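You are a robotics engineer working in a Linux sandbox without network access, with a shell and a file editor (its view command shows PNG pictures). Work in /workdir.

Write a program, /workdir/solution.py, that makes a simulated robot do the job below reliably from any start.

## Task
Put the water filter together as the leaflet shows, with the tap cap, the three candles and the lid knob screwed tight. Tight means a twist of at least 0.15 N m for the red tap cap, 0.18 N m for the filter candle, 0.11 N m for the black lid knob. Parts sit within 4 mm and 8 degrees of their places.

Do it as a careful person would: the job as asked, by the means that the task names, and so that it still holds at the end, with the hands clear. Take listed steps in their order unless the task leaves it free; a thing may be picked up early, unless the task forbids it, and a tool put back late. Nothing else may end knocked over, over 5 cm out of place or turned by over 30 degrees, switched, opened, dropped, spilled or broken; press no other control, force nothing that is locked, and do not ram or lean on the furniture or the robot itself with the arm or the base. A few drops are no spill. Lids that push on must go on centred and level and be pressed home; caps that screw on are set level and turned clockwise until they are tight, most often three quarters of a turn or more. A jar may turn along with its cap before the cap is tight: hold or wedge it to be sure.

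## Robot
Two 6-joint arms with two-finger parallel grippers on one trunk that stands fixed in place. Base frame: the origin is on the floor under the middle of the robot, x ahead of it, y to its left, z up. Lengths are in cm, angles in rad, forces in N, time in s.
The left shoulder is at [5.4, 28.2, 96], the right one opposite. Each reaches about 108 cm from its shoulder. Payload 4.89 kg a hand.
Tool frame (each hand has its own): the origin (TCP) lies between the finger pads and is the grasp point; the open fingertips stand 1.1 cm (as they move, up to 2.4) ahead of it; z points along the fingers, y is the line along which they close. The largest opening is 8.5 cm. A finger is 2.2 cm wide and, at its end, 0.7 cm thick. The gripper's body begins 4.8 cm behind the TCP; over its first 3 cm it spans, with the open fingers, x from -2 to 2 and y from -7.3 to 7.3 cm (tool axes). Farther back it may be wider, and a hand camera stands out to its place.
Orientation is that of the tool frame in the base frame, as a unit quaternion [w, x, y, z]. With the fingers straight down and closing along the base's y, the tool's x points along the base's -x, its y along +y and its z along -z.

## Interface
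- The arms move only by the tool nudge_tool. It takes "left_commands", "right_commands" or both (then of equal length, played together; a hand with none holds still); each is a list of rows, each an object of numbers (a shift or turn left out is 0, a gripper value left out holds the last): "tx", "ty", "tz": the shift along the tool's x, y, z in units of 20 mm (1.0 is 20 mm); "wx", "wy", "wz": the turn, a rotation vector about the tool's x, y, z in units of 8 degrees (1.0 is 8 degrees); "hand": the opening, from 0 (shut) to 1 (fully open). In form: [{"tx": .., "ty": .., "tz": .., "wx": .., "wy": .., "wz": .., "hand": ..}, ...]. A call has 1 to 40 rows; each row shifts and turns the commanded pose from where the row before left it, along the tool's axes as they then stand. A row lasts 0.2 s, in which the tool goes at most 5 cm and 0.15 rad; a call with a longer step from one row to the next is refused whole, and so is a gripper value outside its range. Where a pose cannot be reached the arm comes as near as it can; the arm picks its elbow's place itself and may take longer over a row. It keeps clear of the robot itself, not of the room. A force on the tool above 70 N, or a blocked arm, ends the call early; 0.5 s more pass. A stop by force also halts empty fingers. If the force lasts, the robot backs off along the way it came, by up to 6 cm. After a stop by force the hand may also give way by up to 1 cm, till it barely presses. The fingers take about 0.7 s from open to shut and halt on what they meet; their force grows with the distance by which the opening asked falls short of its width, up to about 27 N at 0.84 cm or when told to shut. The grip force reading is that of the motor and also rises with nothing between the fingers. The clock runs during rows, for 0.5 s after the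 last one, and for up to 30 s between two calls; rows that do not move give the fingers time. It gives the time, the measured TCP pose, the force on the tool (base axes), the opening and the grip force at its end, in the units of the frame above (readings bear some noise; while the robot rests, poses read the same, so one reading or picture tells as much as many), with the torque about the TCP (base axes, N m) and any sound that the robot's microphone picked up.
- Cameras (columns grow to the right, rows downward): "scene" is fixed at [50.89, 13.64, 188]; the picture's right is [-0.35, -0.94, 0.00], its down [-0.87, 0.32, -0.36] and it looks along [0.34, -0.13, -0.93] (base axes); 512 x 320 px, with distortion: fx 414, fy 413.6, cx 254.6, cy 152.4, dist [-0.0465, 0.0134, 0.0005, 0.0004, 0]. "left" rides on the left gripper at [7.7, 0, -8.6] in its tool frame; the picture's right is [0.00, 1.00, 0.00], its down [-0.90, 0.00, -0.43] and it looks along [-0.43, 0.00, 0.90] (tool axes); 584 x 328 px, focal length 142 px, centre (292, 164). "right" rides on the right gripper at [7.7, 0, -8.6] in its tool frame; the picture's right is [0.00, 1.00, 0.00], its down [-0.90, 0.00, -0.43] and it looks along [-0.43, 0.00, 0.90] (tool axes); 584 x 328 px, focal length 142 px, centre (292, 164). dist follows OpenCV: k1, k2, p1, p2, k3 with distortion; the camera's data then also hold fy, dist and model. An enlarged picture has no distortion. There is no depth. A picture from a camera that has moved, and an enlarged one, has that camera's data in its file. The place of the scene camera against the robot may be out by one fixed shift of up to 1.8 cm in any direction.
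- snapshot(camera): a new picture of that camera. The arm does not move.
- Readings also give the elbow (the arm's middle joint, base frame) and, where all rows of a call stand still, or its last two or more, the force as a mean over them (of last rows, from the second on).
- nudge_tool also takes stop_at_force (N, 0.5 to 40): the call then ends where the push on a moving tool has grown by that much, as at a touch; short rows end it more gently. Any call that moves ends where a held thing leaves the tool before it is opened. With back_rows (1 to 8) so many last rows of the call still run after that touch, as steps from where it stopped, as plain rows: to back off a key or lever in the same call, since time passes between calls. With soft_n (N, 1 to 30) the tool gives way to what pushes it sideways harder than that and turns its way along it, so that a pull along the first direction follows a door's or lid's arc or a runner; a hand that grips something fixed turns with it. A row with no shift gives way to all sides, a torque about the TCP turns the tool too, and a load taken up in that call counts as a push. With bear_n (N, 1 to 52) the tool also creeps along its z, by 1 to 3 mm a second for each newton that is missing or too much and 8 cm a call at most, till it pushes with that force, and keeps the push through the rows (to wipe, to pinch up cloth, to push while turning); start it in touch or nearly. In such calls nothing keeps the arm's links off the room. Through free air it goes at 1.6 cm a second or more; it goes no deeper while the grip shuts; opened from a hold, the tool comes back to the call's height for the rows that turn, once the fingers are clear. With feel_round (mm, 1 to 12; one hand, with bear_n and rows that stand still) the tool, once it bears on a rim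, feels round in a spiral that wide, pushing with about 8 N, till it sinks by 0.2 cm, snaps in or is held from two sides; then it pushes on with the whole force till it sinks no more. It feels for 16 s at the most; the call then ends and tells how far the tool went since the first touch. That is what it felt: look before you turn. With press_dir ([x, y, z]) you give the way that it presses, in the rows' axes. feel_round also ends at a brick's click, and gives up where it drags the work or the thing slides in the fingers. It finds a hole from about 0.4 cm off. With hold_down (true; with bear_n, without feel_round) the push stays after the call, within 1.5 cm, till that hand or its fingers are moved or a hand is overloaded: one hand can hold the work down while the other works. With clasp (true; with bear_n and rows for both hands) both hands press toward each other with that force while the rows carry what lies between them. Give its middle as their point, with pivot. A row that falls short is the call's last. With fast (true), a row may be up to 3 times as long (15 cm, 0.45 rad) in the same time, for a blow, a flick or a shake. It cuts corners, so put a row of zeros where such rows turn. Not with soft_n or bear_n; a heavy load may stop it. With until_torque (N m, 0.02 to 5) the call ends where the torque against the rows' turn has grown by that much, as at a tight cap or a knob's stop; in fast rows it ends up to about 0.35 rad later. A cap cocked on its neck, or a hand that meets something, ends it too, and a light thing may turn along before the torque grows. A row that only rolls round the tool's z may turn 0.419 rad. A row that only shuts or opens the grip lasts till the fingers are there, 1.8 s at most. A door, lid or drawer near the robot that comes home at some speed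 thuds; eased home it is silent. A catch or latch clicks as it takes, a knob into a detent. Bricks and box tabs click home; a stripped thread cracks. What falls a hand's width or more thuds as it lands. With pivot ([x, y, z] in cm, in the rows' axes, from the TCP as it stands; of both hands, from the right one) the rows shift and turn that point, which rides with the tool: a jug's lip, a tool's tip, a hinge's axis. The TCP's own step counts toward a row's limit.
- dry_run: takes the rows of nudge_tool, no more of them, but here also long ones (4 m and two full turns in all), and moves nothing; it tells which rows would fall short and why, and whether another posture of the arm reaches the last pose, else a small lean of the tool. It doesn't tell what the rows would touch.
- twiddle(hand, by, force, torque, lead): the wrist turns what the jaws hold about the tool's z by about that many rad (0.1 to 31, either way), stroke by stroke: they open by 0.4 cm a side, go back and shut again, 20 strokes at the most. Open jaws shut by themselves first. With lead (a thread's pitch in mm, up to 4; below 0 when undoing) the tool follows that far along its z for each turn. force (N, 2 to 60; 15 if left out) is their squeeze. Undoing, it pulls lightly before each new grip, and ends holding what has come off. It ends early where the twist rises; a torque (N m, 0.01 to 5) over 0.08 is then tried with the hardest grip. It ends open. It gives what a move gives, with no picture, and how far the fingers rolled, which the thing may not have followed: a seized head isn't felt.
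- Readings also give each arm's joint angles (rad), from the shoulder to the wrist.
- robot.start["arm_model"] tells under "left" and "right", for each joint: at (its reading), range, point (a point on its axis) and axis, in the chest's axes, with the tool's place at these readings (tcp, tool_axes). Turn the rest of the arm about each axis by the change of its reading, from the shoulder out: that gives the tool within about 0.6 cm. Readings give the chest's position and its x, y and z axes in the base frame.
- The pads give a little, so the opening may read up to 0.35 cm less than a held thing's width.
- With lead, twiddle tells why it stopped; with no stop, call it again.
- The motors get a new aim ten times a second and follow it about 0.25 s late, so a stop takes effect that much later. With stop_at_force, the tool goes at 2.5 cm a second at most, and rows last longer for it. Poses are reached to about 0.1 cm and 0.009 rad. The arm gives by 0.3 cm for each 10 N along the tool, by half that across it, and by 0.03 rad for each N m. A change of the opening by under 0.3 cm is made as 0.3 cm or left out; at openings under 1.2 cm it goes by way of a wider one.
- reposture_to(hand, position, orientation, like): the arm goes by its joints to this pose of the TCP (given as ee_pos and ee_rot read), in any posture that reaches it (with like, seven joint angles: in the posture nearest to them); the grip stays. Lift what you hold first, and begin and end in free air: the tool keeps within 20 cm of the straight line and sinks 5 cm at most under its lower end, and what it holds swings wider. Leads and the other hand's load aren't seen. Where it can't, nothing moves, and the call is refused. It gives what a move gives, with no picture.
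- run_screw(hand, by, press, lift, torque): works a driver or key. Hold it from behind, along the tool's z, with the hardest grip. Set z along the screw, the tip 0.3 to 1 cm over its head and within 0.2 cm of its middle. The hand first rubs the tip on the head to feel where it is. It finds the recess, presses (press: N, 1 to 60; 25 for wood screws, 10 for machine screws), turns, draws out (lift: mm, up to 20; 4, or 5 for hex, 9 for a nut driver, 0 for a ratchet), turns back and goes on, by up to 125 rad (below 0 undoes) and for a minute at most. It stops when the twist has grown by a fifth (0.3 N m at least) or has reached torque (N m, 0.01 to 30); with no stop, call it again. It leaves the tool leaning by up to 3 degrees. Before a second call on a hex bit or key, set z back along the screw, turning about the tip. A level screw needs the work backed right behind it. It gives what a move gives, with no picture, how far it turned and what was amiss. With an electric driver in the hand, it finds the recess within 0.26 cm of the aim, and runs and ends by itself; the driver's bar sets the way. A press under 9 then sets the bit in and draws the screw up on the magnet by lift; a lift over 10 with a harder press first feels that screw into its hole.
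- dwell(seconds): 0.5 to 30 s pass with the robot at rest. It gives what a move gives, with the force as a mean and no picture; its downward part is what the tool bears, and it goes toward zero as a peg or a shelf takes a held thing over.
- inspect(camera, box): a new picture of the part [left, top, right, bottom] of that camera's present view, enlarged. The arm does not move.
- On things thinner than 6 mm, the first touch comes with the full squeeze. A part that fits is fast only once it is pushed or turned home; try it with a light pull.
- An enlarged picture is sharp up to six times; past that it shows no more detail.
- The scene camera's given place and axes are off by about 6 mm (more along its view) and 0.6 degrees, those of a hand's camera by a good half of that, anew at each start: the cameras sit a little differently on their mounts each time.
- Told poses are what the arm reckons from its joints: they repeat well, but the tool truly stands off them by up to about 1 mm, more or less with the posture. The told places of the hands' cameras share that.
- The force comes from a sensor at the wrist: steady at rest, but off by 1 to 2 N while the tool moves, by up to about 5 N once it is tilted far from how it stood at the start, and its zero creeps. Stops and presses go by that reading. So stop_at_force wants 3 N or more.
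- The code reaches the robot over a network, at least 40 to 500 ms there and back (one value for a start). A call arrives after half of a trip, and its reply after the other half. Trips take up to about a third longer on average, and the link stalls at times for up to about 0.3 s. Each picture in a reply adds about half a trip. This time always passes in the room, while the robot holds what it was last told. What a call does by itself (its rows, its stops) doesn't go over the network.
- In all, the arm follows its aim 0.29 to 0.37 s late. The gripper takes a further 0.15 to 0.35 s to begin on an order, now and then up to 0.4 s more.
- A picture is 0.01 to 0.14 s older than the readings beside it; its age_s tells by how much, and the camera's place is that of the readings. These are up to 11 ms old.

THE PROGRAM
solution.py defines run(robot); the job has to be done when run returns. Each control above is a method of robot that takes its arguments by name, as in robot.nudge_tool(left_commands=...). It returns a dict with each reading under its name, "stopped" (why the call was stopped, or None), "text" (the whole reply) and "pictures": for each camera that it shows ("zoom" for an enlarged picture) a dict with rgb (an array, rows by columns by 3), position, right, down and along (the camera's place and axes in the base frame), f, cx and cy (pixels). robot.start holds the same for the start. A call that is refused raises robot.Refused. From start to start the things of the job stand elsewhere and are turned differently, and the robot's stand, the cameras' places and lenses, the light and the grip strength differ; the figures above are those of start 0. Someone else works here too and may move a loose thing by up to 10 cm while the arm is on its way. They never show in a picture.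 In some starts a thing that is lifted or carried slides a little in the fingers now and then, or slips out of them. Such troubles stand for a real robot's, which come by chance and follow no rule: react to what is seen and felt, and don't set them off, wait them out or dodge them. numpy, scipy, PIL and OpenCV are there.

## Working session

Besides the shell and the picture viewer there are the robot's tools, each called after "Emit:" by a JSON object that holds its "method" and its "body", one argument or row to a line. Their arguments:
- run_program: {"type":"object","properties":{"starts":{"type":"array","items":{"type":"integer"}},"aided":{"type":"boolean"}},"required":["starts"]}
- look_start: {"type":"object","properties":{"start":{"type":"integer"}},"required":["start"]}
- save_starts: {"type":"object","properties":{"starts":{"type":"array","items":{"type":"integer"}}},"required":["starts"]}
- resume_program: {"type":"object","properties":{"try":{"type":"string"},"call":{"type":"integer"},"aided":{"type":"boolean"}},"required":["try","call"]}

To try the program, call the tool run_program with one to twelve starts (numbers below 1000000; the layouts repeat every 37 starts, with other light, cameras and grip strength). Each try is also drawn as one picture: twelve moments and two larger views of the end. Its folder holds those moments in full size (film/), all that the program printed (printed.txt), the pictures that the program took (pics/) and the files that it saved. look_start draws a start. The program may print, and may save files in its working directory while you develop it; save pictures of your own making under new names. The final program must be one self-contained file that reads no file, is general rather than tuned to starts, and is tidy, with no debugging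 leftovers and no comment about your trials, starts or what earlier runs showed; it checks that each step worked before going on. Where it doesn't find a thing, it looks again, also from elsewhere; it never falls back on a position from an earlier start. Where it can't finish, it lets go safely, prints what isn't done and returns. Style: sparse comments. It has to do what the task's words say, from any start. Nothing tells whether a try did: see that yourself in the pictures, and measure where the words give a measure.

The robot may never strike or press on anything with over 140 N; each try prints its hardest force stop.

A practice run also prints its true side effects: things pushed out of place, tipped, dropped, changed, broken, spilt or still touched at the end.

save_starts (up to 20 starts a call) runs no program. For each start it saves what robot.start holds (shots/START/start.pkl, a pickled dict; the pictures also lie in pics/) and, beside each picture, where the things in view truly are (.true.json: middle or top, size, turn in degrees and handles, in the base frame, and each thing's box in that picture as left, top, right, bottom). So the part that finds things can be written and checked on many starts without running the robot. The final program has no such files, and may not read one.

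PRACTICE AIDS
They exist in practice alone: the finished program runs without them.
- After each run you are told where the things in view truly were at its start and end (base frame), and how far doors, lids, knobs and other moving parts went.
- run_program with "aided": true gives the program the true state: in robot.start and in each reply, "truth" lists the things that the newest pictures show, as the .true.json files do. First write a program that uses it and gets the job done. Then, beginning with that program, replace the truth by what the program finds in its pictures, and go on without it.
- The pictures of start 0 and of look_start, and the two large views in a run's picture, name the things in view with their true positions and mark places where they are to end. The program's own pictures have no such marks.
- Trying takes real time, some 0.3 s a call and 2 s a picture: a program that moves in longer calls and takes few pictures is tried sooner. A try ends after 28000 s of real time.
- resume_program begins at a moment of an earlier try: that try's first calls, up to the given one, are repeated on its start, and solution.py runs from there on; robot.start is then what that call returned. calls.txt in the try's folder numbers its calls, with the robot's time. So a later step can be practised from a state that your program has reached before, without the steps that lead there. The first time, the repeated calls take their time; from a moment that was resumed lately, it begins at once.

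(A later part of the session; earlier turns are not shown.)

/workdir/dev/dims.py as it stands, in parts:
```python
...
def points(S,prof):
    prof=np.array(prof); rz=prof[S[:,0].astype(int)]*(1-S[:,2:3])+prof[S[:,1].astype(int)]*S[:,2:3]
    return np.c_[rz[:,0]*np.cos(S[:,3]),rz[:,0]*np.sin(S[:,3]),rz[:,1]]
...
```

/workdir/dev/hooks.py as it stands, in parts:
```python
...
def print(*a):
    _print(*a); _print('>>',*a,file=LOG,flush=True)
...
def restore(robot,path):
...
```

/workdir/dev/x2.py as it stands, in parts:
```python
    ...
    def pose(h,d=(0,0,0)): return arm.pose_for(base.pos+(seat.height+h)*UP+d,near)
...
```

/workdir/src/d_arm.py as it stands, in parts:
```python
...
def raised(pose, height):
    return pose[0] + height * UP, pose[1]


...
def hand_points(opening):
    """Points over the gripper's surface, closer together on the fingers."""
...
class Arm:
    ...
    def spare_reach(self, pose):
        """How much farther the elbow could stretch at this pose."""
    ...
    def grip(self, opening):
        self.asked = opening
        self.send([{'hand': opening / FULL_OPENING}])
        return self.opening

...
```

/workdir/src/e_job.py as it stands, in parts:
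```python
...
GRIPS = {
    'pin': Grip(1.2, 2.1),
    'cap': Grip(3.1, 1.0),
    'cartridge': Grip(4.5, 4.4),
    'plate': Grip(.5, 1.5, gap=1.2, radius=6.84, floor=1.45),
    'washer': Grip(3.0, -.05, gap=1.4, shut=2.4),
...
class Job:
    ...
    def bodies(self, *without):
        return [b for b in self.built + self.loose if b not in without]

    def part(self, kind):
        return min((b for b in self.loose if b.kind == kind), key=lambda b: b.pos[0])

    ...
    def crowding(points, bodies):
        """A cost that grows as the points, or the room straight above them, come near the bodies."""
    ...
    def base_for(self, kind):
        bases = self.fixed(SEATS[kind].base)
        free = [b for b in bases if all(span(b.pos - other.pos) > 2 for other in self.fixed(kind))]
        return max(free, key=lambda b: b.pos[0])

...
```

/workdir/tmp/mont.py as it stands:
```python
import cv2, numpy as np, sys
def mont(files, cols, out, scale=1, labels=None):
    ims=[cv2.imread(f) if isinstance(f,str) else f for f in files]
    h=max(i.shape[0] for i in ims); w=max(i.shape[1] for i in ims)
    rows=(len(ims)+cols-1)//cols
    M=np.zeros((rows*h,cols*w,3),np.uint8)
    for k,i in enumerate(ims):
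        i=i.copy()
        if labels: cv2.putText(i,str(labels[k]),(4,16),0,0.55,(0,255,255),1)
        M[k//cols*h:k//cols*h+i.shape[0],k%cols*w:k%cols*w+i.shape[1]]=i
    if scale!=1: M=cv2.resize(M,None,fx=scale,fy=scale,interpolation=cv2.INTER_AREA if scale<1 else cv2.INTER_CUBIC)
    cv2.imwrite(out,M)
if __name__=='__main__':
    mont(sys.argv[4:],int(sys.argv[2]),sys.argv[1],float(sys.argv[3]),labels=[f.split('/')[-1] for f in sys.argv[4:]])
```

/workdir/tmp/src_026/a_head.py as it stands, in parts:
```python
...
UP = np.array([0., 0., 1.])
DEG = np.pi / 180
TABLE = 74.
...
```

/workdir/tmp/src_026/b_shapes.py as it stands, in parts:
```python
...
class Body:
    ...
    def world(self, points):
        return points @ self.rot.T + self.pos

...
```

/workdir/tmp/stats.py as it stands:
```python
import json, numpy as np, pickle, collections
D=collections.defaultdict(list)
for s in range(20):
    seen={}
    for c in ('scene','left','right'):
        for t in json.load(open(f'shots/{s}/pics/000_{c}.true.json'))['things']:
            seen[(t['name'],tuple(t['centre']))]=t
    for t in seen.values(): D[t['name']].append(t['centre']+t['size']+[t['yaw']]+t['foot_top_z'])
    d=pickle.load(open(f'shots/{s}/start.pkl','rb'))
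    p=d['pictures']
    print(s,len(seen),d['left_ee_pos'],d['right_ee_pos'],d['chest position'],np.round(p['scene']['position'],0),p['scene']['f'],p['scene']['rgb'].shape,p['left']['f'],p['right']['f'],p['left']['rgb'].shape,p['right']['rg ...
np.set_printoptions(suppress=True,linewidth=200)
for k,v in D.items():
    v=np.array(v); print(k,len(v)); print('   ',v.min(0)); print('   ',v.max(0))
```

```bash
cd /workdir && cat dev/hooks.py dev/full.py dev/quick.py dev/x2.py; cat last.sh; cat dev/stats.py; ls runs | tail -30; nproc; free -g
```

```text
import pickle, os, time
np.set_printoptions(precision=2, suppress=True, linewidth=200)
LOG=open('log.txt','w')
_print=print
def print(*a):
    _print(*a); _print('>>',*a,file=LOG,flush=True)
class Spy:
    def __init__(s, robot): s._r=robot; s.n=0; s.start=robot.start; s.Refused=robot.Refused; s.truth=robot.start.get('truth'); s.t=0
    def __getattr__(s, name):
        f=getattr(s._r,name)
        def g(**kw):
            r=f(**kw); s.n+=1; s.t=r.get('clock',s.t)
            if r.get('truth'): s.truth=r['truth']
            extra=[l for l in r['text'].split('\n') if not l.startswith(('left','right','chest','clock','taken','truth')) and 'times;' not in l and 'as much as was asked' not in l and 'the amount asked' not in l]
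            if extra: print('   [%d %s]'%(s.n,name),' | '.join(extra)[:330])
            return r
        return g
def _note(self,what,*a):
    n=self.robot.n
    if what=='step': return save(self,'%02d_%03d'%(self.done,n))
    if what=='stroke' and a[0]%6!=1 and not a[3]: return
    if a and isinstance(a[0],View):
        v,b,others=a[:3]; im=(255*(v.rgb[...,::-1]/255.)**.8).astype('u1').copy()
        for p in Outline(v,b,others).pixels: cv2.circle(im,(int(p[0]*16),int(p[1]*16)),12,(255,0,255),-1,cv2.LINE_AA,4)
        cv2.imwrite('v%03d_%s_%s.jpg'%(n,what,b.kind.replace(' ','')),im)
        pickle.dump((dict(rgb=v.rgb,f=v.f,cx=v.centre[0]+.5,cy=v.centre[1]+.5),v.tool,v.opening,((v.eye-v.tool[0])@v.tool[1],v.tool[1].T@v.axes),v.table_colour,[(o.kind,o.pos,o.rot) for o in [b]+list(others)]),open('v%03d.pkl'%n,'wb'))
        a=(b.kind,b.pos,'lean %.1f'%(b.lean/DEG))+a[3:]
    def f(x): return '%.2f'%x if isinstance(x,float) else '('+' '.join(map(f,x))+')' if isinstance(x,tuple) else str(x)
    LOG.write(' '.join([str(n),what,*map(f,a)])+'\n'); LOG.flush()
Job.note=_note
def save(job,name):
    def pack(o):
        if isinstance(o,Body):
            if not hasattr(o,'uid'): o.uid=np.random.randint(1<<30)
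            return {'#':o.uid,**{k:pack(v) for k,v in o.__dict__.items() if k not in('shape','uid')}}
        if isinstance(o,Arm): return {'@':o.side}
        if isinstance(o,list): return [pack(x) for x in o]
        if isinstance(o,dict): return {k:pack(x) for k,x in o.items()}
        return o
    d={k:pack(v) for k,v in job.__dict__.items() if k not in('robot','left','right')}
    arms={a.side:{k:pack(v) for k,v in a.__dict__.items() if k not in('robot','reply','found')} for a in (job.left,job.right)}
    pickle.dump((d,arms,job.robot.n),open('state_%s.pkl'%name,'wb')); LOG.write('== state %s call %d t %.0f\n'%(name,job.robot.n,job.robot.t))
def restore(robot,path):
    d,arms,n=pickle.load(open(path,'rb')); job=Job.__new__(Job); job.robot=robot; robot.n=n; B={}
    job.left,job.right=Arm.__new__(Arm),Arm.__new__(Arm)
    def un(o):
        if isinstance(o,dict) and '#' in o:
            if o['#'] not in B:
                B[o['#']]=b=Body(o['kind'],o['pos'],o['rot']); b.__dict__.update({k:un(v) for k,v in o.items() if k!='#'})
            return B[o['#']]
        if isinstance(o,dict) and '@' in o: return getattr(job,o['@'])
        if isinstance(o,list): return [un(x) for x in o]
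        if isinstance(o,dict): return {k:un(x) for k,x in o.items()}
        return o
    job.__dict__.update({k:un(v) for k,v in d.items()})
    r=robot.dwell(seconds=.5)
    for s,a in arms.items(): arm=getattr(job,s); arm.__dict__.update({k:un(v) for k,v in a.items()}); arm.found={}; arm.robot=robot; arm.reply=r
    return job
def show(job,arm,tag=''):
    b=arm.held().pos if arm.load else arm.pose[0]
    print(job.robot.n,tag,b-[0,0,TABLE],'F',arm.told('contact_force'),'T',arm.told('ft_torque'),'op',arm.opening)
_run=run
def run(robot):
    t=time.time(); _run(Spy(robot)); print('real %.0f cpu %.0f'%(time.time()-t,time.process_time()))
QUICK=1
_run=run
def run(robot):
    t=time.time(); _run(Spy(robot)); print('real %.0f cpu %.0f'%(time.time()-t,time.process_time()))
def run(robot):
    import glob
    robot=Spy(robot); job=restore(robot,sorted(glob.glob('/workdir/runs/028_start18/state_01*'))[0])
    arm=job.right; kind='cap'; seat,base=SEATS[kind],job.base_for(kind); body=job.part(kind)
    job.look_at(arm,base)
    yaw,there,tilt,side=job.plan(arm,body,base.pos+seat.height*UP,5.5,None,STROKE)
    job.take(arm,body,yaw,tilt,side)
    near=tool_axes(there,tilt)
    def pose(h,d=(0,0,0)): return arm.pose_for(base.pos+(seat.height+h)*UP+d,near)
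    def say(t):
        f=arm.rest(.6); print(t,arm.held().pos-base.pos-seat.height*UP,'F',f-f0,'T',(arm.told('ft_torque')-t0)*100)
    job.travel(arm,pose(4.5)); job.check_load(arm); job.track(arm,base,.5)
    for d in ((-.15,0,0),(0,-.15,0),(.2,0,0),(0,.2,0),(-.15,-.15,0),(.15,-.15,0)):
        arm.creep(pose(3.5,d),trust=1); arm.creep(pose(2.8,d),trust=1); f0=arm.rest(.6); t0=arm.told('ft_torque')
        arm.creep(pose(.3,d)); say(str(d))
        for k in range(2):
            if arm.held().pos[2]<base.pos[2]+seat.height+.9: break
            start,centre=arm.commanded,arm.held(arm.commanded).pos
            arm.follow([raised(turned(start,centre,-a*DEG),-.35) for a in (0,0,-5,-10,-15,-20,-25,-30,-25,-20,-15,-10,-5,0)],trust=0); say(' wiggle')
            arm.aim=arm.reading()
            arm.creep(pose(.3,d)); say(' again')
        arm.move(pose(4.5),step=1); job.track(arm,base,.5); print('   base',base.pos)
#!/bin/bash
cd /workdir; d=$(ls -d runs/${2:-}* | tail -1); echo $d; tail -${1:-200} $d/log.txt | cut -c1-220
import sys,glob,re,collections,numpy as np
np.set_printoptions(precision=2,suppress=True,linewidth=200)
S=collections.defaultdict(list)
def vecs(l): return [np.array(v.split(),float) for v in re.findall(r'\[([^\]]*)\]',l)]
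for pre in sys.argv[1:]:
  for d in sorted(glob.glob('runs/'+pre+'*')):
    kind=None
    for l in open(d+'/log.txt'):
        w=l.split()
        if l.startswith(('==','>>')): continue
        tag=d.split('start')[1]+':'+w[0]
        if w[1] in('measure','load'):
            k=l.split('[')[0].split(None,2)[2].strip(); m=re.search(r'lean (\S+) (\S+) (\S+)',l); v=vecs(l)
            if float(m[3])>.2: S[w[1]+' '+k+' q'].append((float(m[2]),tag))
            S[w[1]+' '+k+' -shift'].append((-np.linalg.norm(v[1]),tag))
        if w[1]=='plan':
            kind=l.split('[')[0].split(None,2)[2].rsplit(None,1)[0]; S['plan '+kind+' -cost'].append((-float(l.split('[')[0].split()[-1]),tag+' '+str(vecs(l)[0])))
        if w[1]=='down': S['down %s %s'%(kind,w[2])].append((-vecs(l)[0][2],tag))
        if w[1]=='seated':
            v=vecs(l)[0]; S['seated '+kind+' -dz'].append((-abs(v[2]),tag)); S['seated '+kind+' -xy'].append((-np.hypot(*v[:2]),tag)); S['seated '+kind+' -lean'].append((-float(w[-1]),tag))
for k in sorted(S):
    v=sorted(S[k]); print(k,len(v),'med %.2f'%abs(v[len(v)//2][0]),'|',', '.join('%.2f %s'%(abs(a),t) for a,t in v[:3]))
019_start0
020_start0
021_start0
022_start0
023_start0
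024_start0
025_start0
026_start1
027_start14
027_start2
027_start3
027_start4
027_start5
027_start6
027_start7
027_start8
028_start10
028_start11
028_start12
028_start13
028_start15
028_start16
028_start17
028_start18
028_start19
028_start4
028_start8
028_start9
029_start18
030_start18
2
               total        used        free      shared  buff/cache   available
Mem:               3           0           3           0           0           3
Swap:              0           0           0
```

View /workdir/start0/pics/000_scene.png

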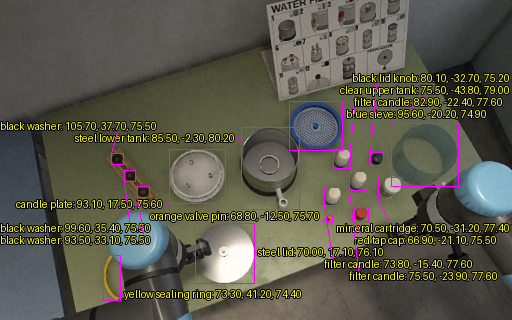

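```bash
cd /workdir && ls runs/028_start16 | head -30; grep -n "washer" runs/028_start16/log.txt | cut -c1-200 | head -70; cat dev/off.py
```

```text
calls.txt
film
film.png
log.txt
pics
printed.txt
solution.py
state_00_030.pkl
state_01_051.pkl
state_02_079.pkl
state_03_111.pkl
state_04_139.pkl
state_04_164.pkl
state_04_191.pkl
v032.pkl
v032_measure_tap.jpg
v035.pkl
v035_measure_pin.jpg
v038.pkl
v038_measure_pin.jpg
v041.pkl
v041_load_pin.jpg
v043.pkl
v043_load_pin.jpg
v045.pkl
v045_measure_tap.jpg
v051.pkl
v051_measure_pin.jpg
v053.pkl
v053_measure_tap.jpg
14:11 found washer [92.15 36.05 75.3 ] 0.59
15:11 found washer [97.94 33.03 75.3 ] 0.59
16:11 found washer [103.78  30.02  75.3 ] 0.57
32:28 again washer [92.46 35.71 75.3 ]
33:28 again washer [98.29 32.74 75.3 ]
34:28 again washer [104.13  29.74  75.3 ]
95:119 around washer 0.00 0.00
96:119 around washer 0.00 0.00
97:119 around washer 0.81 1.00
112:142 plan washer 2.42 [-27.  -0.  40.] 0
114:144 around washer 0.57 1.00
115:144 around washer 0.53 1.00
116:145 measure washer [92.36 35.4  75.3 ] lean 0.0 0.77 1.00 [-0.1  -0.31 -0.  ]
117:148 measure washer [92.26 35.47 75.3 ] lean 0.0 0.80 1.00 [-0.1   0.06 -0.  ]
119:151 load washer [92.3  35.49 76.78] lean 1.7 0.65 0.79 [-0.03 -0.01 -0.03]
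120:153 load washer [89.39 -2.83 90.89] lean 1.8 0.80 0.79 [-0.05  0.01  0.17]
124:160 load washer [87.85 -2.91 92.82] lean 0.1 0.34 0.97 [ 1.04  0.   -1.  ]
125:>> washer: the washer has slid in the fingers
127:167 found washer [92.12 36.   75.3 ] 0.57
130:170 plan washer 2.42 [-27.  -0.  40.] 0
131:172 measure washer [92.02 35.68 75.3 ] lean 0.0 0.78 1.00 [-0.1  -0.31 -0.  ]
132:175 measure washer [91.93 35.77 75.3 ] lean 0.0 0.76 1.00 [-0.09  0.09 -0.  ]
134:178 load washer [92.13 35.68 76.72] lean 0.2 0.71 0.80 [-0.08  0.03  0.12]
135:180 load washer [89.39 -2.83 90.85] lean 0.5 0.80 0.79 [-0.06  0.01  0.09]
139:187 load washer [89.02 -2.96 92.83] lean 1.8 0.36 0.80 [ 0.18 -0.   -0.14]
140:>> washer: the washer has slid in the fingers
142:194 found washer [91.96 36.11 75.3 ] 0.58
145:197 plan washer 2.42 [-27.  -0.  40.] 0
146:199 measure washer [91.85 35.79 75.3 ] lean 0.0 0.80 1.00 [-0.11 -0.31 -0.  ]
147:202 measure washer [91.77 35.84 75.3 ] lean 0.0 0.77 1.00 [-0.08  0.05 -0.  ]
149:205 load washer [91.86 35.8  76.68] lean 0.6 0.71 0.79 [-0.06  0.    0.05]
150:207 load washer [89.22 -2.79 90.82] lean 0.8 0.82 0.79 [0.   0.01 0.01]
154:214 load washer [89.13 -2.97 92.75] lean 3.2 0.33 0.80 [ 0.2   0.   -0.06]
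155:>> washer: the washer has slid in the fingers
156:>> Stopped: the washer has slid in the fingers. Not done: washer, washer, washer, candle, candle, candle, ring, upper tank, sieve, lid, knob.
import glob,pickle,sys
src=''.join(open(f).read() for f in sorted(glob.glob('/workdir/src/*.py')))
exec(src)
np.set_printoptions(precision=3,suppress=True,linewidth=200)
sys.path.insert(0,'/workdir/tmp')
from mont import mont
def load(path):
    pic,tool,op,mount,tc,bs=pickle.load(open(path,'rb'))
    v=View(pic,tool,op,mount,tc); bs=[Body(*b) for b in bs]
    return v,bs[0],bs[1:]
def draw(v,b,others=(),s=2,gamma=.6):
    im=cv2.resize((255*(v.rgb[...,::-1]/255.)**gamma).astype('u1'),None,fx=s,fy=s,interpolation=cv2.INTER_CUBIC)
    for bb in (b if isinstance(b,list) else [b]):
        for p in Outline(v,bb,others).pixels: cv2.circle(im,(int(((p[0]+.5)*s-.5)*16),int(((p[1]+.5)*s-.5)*16)),14,(255,0,255),-1,cv2.LINE_AA,4)
    return im
```

```bash
cd /workdir && sed -n 108,126p runs/028_start16/log.txt | cut -c1-200; python3 tmp/mont.py tmp/m.png 2 1.3 runs/028_start16/v148_*.jpg runs/028_start16/v153_*.jpg runs/028_start16/v155_*.jpg runs/028_start16/v160_*.jpg; python3 dev/stats.py 027 028 | grep -E "washer|stud"
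```

```text
138 measure plate [85.24 -2.91 85.7 ] lean 0.0 0.79 1.00 [ 0.03 -0.05  0.  ]
== state 04_139 call 139 t 234
141 measure plate [85.26 -2.92 85.7 ] lean 0.0 0.79 1.00 [ 0.02 -0.01  0.  ]
142 measure stud [89.28 -2.85 87.  ] lean 0.0 0.70 1.00 [ 0.02 -0.04  0.  ]
142 plan washer 2.42 [-27.  -0.  40.] 0
144 around ring 0.00 0.00
144 around washer 0.57 1.00
144 around washer 0.53 1.00
145 measure washer [92.36 35.4  75.3 ] lean 0.0 0.77 1.00 [-0.1  -0.31 -0.  ]
148 measure washer [92.26 35.47 75.3 ] lean 0.0 0.80 1.00 [-0.1   0.06 -0.  ]
149 width 2.86 14.2
151 load washer [92.3  35.49 76.78] lean 1.7 0.65 0.79 [-0.03 -0.01 -0.03]
153 load washer [89.39 -2.83 90.89] lean 1.8 0.80 0.79 [-0.05  0.01  0.17]
155 measure stud [89.23 -2.95 87.  ] lean 0.0 0.58 1.00 [-0.05 -0.1   0.  ]
157 over [-0.05  0.08  2.33]
158 down 4 [ 0.06 -0.01  1.77]
160 load washer [87.85 -2.91 92.82] lean 0.1 0.34 0.97 [ 1.04  0.   -1.  ]
>> washer: the washer has slid in the fingers
== state 04_164 call 164 t 274
down washer 4 59 med 0.71 | 1.88 16:185, 1.87 16:212, 1.80 11:186
load washer -shift 115 med 0.05 | 1.44 16:160, 0.23 16:187, 0.21 16:214
load washer q 115 med 0.77 | 0.33 16:214, 0.34 16:160, 0.36 16:187
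measure stud -shift 186 med 0.04 | 0.25 6:270, 0.22 11:246, 0.18 10:246
measure stud q 180 med 0.70 | 0.22 10:176, 0.29 4:191, 0.29 4:235
measure washer -shift 143 med 0.07 | 0.51 2:161, 0.49 2:140, 0.48 2:182
measure washer q 143 med 0.79 | 0.63 2:143, 0.63 4:176, 0.65 10:160
plan washer -cost 50 med 2.47 | 4.82 14:159 [  6. -92.  35.], 4.66 2:180 [  14. -104.   40.], 4.66 5:180 [   9. -104.   40.]
seated washer -dz 43 med 0.04 | 0.08 10:204, 0.08 11:217, 0.08 19:210
seated washer -lean 43 med 0.22 | 8.90 3:163, 4.08 7:184, 0.50 17:203
seated washer -xy 43 med 0.05 | 0.14 3:163, 0.13 15:162, 0.10 19:210
```

View /workdir/tmp/m.png

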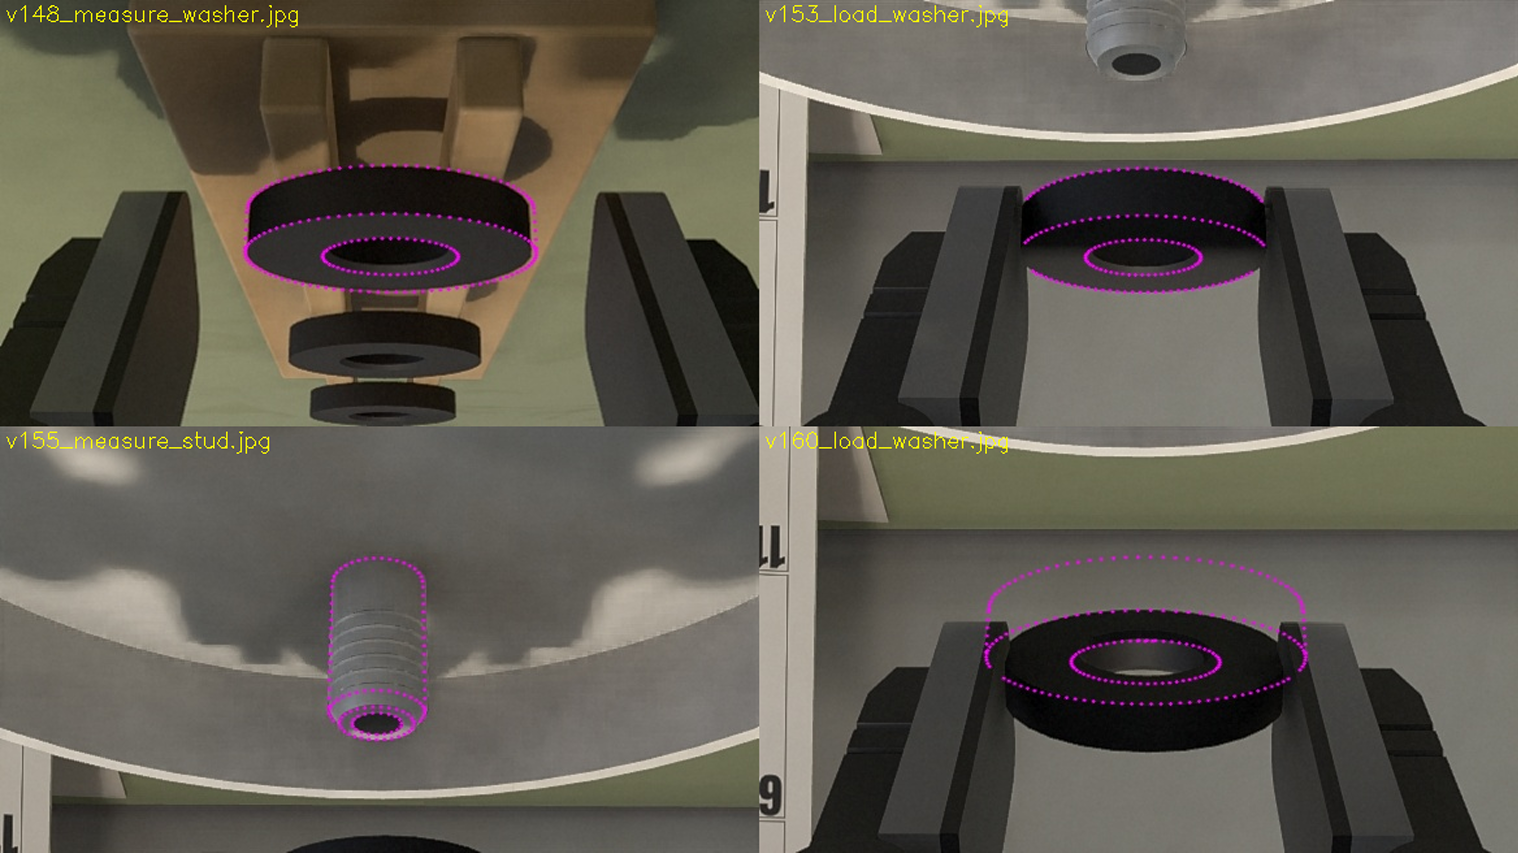

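```bash
cd /workdir && cat > dev/pl.py <<'E'
exec(open('/workdir/dev/off.py').read())
import os
os.chdir('/workdir/tmp')
exec(open('/workdir/dev/hooks.py').read())
class R:
    n=0;t=0
    def dwell(s,**k): return {}
for path in sys.argv[1:]:
    job=restore(R(),path)
    arm=job.left; base=job.base_for('washer'); body=job.part('washer'); grip=GRIPS['washer']
    print(path,body.pos,base.pos,job.rack/DEG)
    for tilt in np.arange(0,51,5)*DEG:
        p=grip.pose(body.pos,job.rack,tilt)
        ys=np.arange(-120,61,20)*DEG
        print(round(tilt/DEG),'take %.1f %.1f'%(arm.spare_reach(p),arm.spare_reach(raised(p,4))),'put',np.array([arm.spare_reach(raised(grip.pose(base.pos+1.6*UP,y,tilt),5)) for y in ys]).round(1))
E
python3 dev/pl.py /workdir/runs/028_start16/state_04_139.pkl /workdir/runs/027_start2/state_06*.pkl
```

```text
/workdir/runs/028_start16/state_04_139.pkl [92.46 35.71 75.3 ] [89.24 -2.8  87.  ] -27.08681641572533
0 take 5.8 5.4 put [-5.3 -5.3 -5.3 -5.3 -5.3 -5.3 -5.3 -5.3 -5.3 -5.3]
5 take 7.9 7.5 put [-5.4 -4.6 -3.8 -3.3 -3.  -2.9 -3.2 -3.7 -4.4 -5.2]
10 take 9.9 9.6 put [-5.5 -3.9 -2.4 -1.3 -0.7 -0.6 -1.1 -2.1 -3.5 -5.1]
15 take 11.8 11.6 put [-5.7 -3.2 -1.   0.7  1.6  1.6  0.9 -0.6 -2.6 -5. ]
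20 take 13.7 13.4 put [-5.8 -2.5  0.4  2.6  3.7  3.8  2.8  0.9 -1.8 -5. ]
25 take 15.3 15.2 put [-6.  -1.9  1.7  4.4  5.8  5.9  4.6  2.2 -1.  -4.9]
30 take 16.9 16.9 put [-6.2 -1.2  3.1  6.2  7.8  7.9  6.4  3.6 -0.3 -4.9]
35 take 18.3 18.4 put [-6.5 -0.6  4.4  7.9  9.7  9.8  8.   4.8  0.5 -4.8]
40 take 19.4 19.7 put [-6.7 -0.1  5.6  9.5 11.5 11.4  9.5  5.9  1.1 -4.8]
45 take 20.3 20.7 put [-7.1  0.4  6.7 10.8 12.9 12.9 10.7  6.9  1.7 -4.8]
50 take 20.9 21.4 put [-7.5  0.9  7.6 12.  14.2 14.1 11.7  7.6  2.1 -4.8]
/workdir/runs/027_start2/state_06_177.pkl [103.52  37.31  75.3 ] [83.3  -6.78 87.  ] 13.662020138261902
0 take -5.2 -5.6 put [-2.2 -2.2 -2.2 -2.2 -2.2 -2.2 -2.2 -2.2 -2.2 -2.2]
5 take -3.0 -3.4 put [-2.2 -1.4 -0.7 -0.2  0.1  0.1 -0.2 -0.8 -1.5 -2.3]
10 take -1.0 -1.3 put [-2.2 -0.5  0.9  1.9  2.4  2.4  1.8  0.7 -0.8 -2.4]
15 take 1.0 0.8 put [-2.1  0.3  2.4  4.   4.7  4.6  3.7  2.1 -0.  -2.5]
20 take 2.8 2.6 put [-2.1  1.1  3.9  5.9  6.9  6.8  5.6  3.4  0.6 -2.6]
25 take 4.5 4.4 put [-2.2  1.9  5.4  7.9  9.   8.8  7.3  4.7  1.3 -2.7]
30 take 6.0 6.0 put [-2.2  2.7  6.9  9.8 11.1 10.8  9.   6.   1.9 -2.8]
35 take 7.4 7.5 put [-2.3  3.5  8.3 11.5 13.  12.7 10.6  7.1  2.5 -2.9]
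40 take 8.5 8.7 put [-2.4  4.2  9.6 13.1 14.8 14.3 12.   8.2  3.1 -3. ]
45 take 9.3 9.7 put [-2.6  4.9 10.8 14.6 16.3 15.8 13.2  9.   3.6 -3.2]
50 take 9.9 10.4 put [-2.8  5.4 11.8 15.7 17.6 17.  14.2  9.7  4.  -3.3]
```

```bash
cd /workdir && cat > dev/pl.py <<'E'
exec(open('/workdir/dev/off.py').read())
import os
os.chdir('/workdir/tmp')
exec(open('/workdir/dev/hooks.py').read())
class R:
    n=0;t=0
    def dwell(s,**k): return {}
for path in sys.argv[1:]:
    job=restore(R(),path)
    arm=job.left; base=job.base_for('washer'); body=job.part('washer'); grip=GRIPS['washer']
    print(path,body.pos,base.pos,job.rack/DEG)
    others=job.bodies(body)
    def parts(foot,yaw,tilt,op):
        pose=grip.pose(foot,yaw,tilt); points=hand_points(op); world=points@pose[1].T+pose[0]
        beyond = (world[:, 0] - .3 * (world[:, 2] - TABLE)).max() - max(100, foot[0] + body.shape.radius + 2)
        return {b.kind:round(job.crowding(world,[b]),2) for b in others if job.crowding(world,[b])>0},round(beyond,1)
    for tilt in np.arange(0,51,10)*DEG:
        print(round(tilt/DEG),'take',parts(body.pos,job.rack,tilt,4.4),'put',[parts(base.pos+1.6*UP,y*DEG,tilt,3.9) for y in (-90,-50,0)])
E
python3 dev/pl.py /workdir/runs/028_start16/state_04_139.pkl /workdir/runs/027_start2/state_06*.pkl 2>&1 | sed 's/np.float64//g'
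```

```text
/workdir/runs/028_start16/state_04_139.pkl [92.46 35.71 75.3 ] [89.24 -2.8  87.  ] -27.08681641572533
0 take ({}, (-4.8)) put [({'plate': (19.2)}, (-9.7)), ({'plate': (19.2)}, (-10.4)), ({'plate': (1.2)}, (-13.1))]
10 take ({}, (-5.6)) put [({'plate': (17.55)}, (-9.6)), ({'plate': (14.25)}, (-11.0)), ({'plate': (1.64)}, (-14.0))]
20 take ({}, (-5.6)) put [({'plate': (17.55)}, (-9.5)), ({'plate': (7.65)}, (-11.6)), ({'plate': (1.64)}, (-13.9))]
30 take ({}, (-5.7)) put [({'plate': (17.55)}, (-9.3)), ({'plate': (7.65)}, (-12.1)), ({'plate': (0.95)}, (-14.1))]
40 take ({}, (-5.9)) put [({'plate': (17.55)}, (-9.1)), ({'plate': (10.95)}, (-12.7)), ({'plate': (0.2)}, (-14.3))]
50 take ({'ring': (4.35)}, (-6.2)) put [({'plate': (17.55)}, (-8.8)), ({'plate': (14.25)}, (-12.9)), ({'plate': (0.15)}, (-14.6))]
/workdir/runs/027_start2/state_06_177.pkl [103.52  37.31  75.3 ] [83.3  -6.78 87.  ] 13.662020138261902
0 take ({}, (-1.2)) put [({'plate': (10.95)}, (-15.6)), ({'plate': (18.55)}, (-16.3)), ({'plate': (18.55)}, (-19.1))]
10 take ({}, (-2.2)) put [({'plate': (10.95)}, (-15.5)), ({'plate': (15.9)}, (-16.9)), ({'plate': (19.2)}, (-19.9))]
20 take ({}, (-2.2)) put [({'plate': (4.35)}, (-15.4)), ({'plate': (14.25)}, (-17.5)), ({'plate': (15.9)}, (-19.9))]
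30 take ({}, (-2.3)) put [({'plate': (2.39)}, (-15.2)), ({'plate': (10.95)}, (-18.1)), ({'plate': (14.25)}, (-20.0))]
40 take ({}, (-2.5)) put [({'plate': (1.89)}, (-15.0)), ({'plate': (10.95)}, (-18.6)), ({'plate': (19.2)}, (-20.2))]
50 take ({}, (-2.8)) put [({'plate': (1.77)}, (-14.8)), ({'plate': (10.95)}, (-18.8)), ({'plate': (19.2)}, (-20.5))]
```

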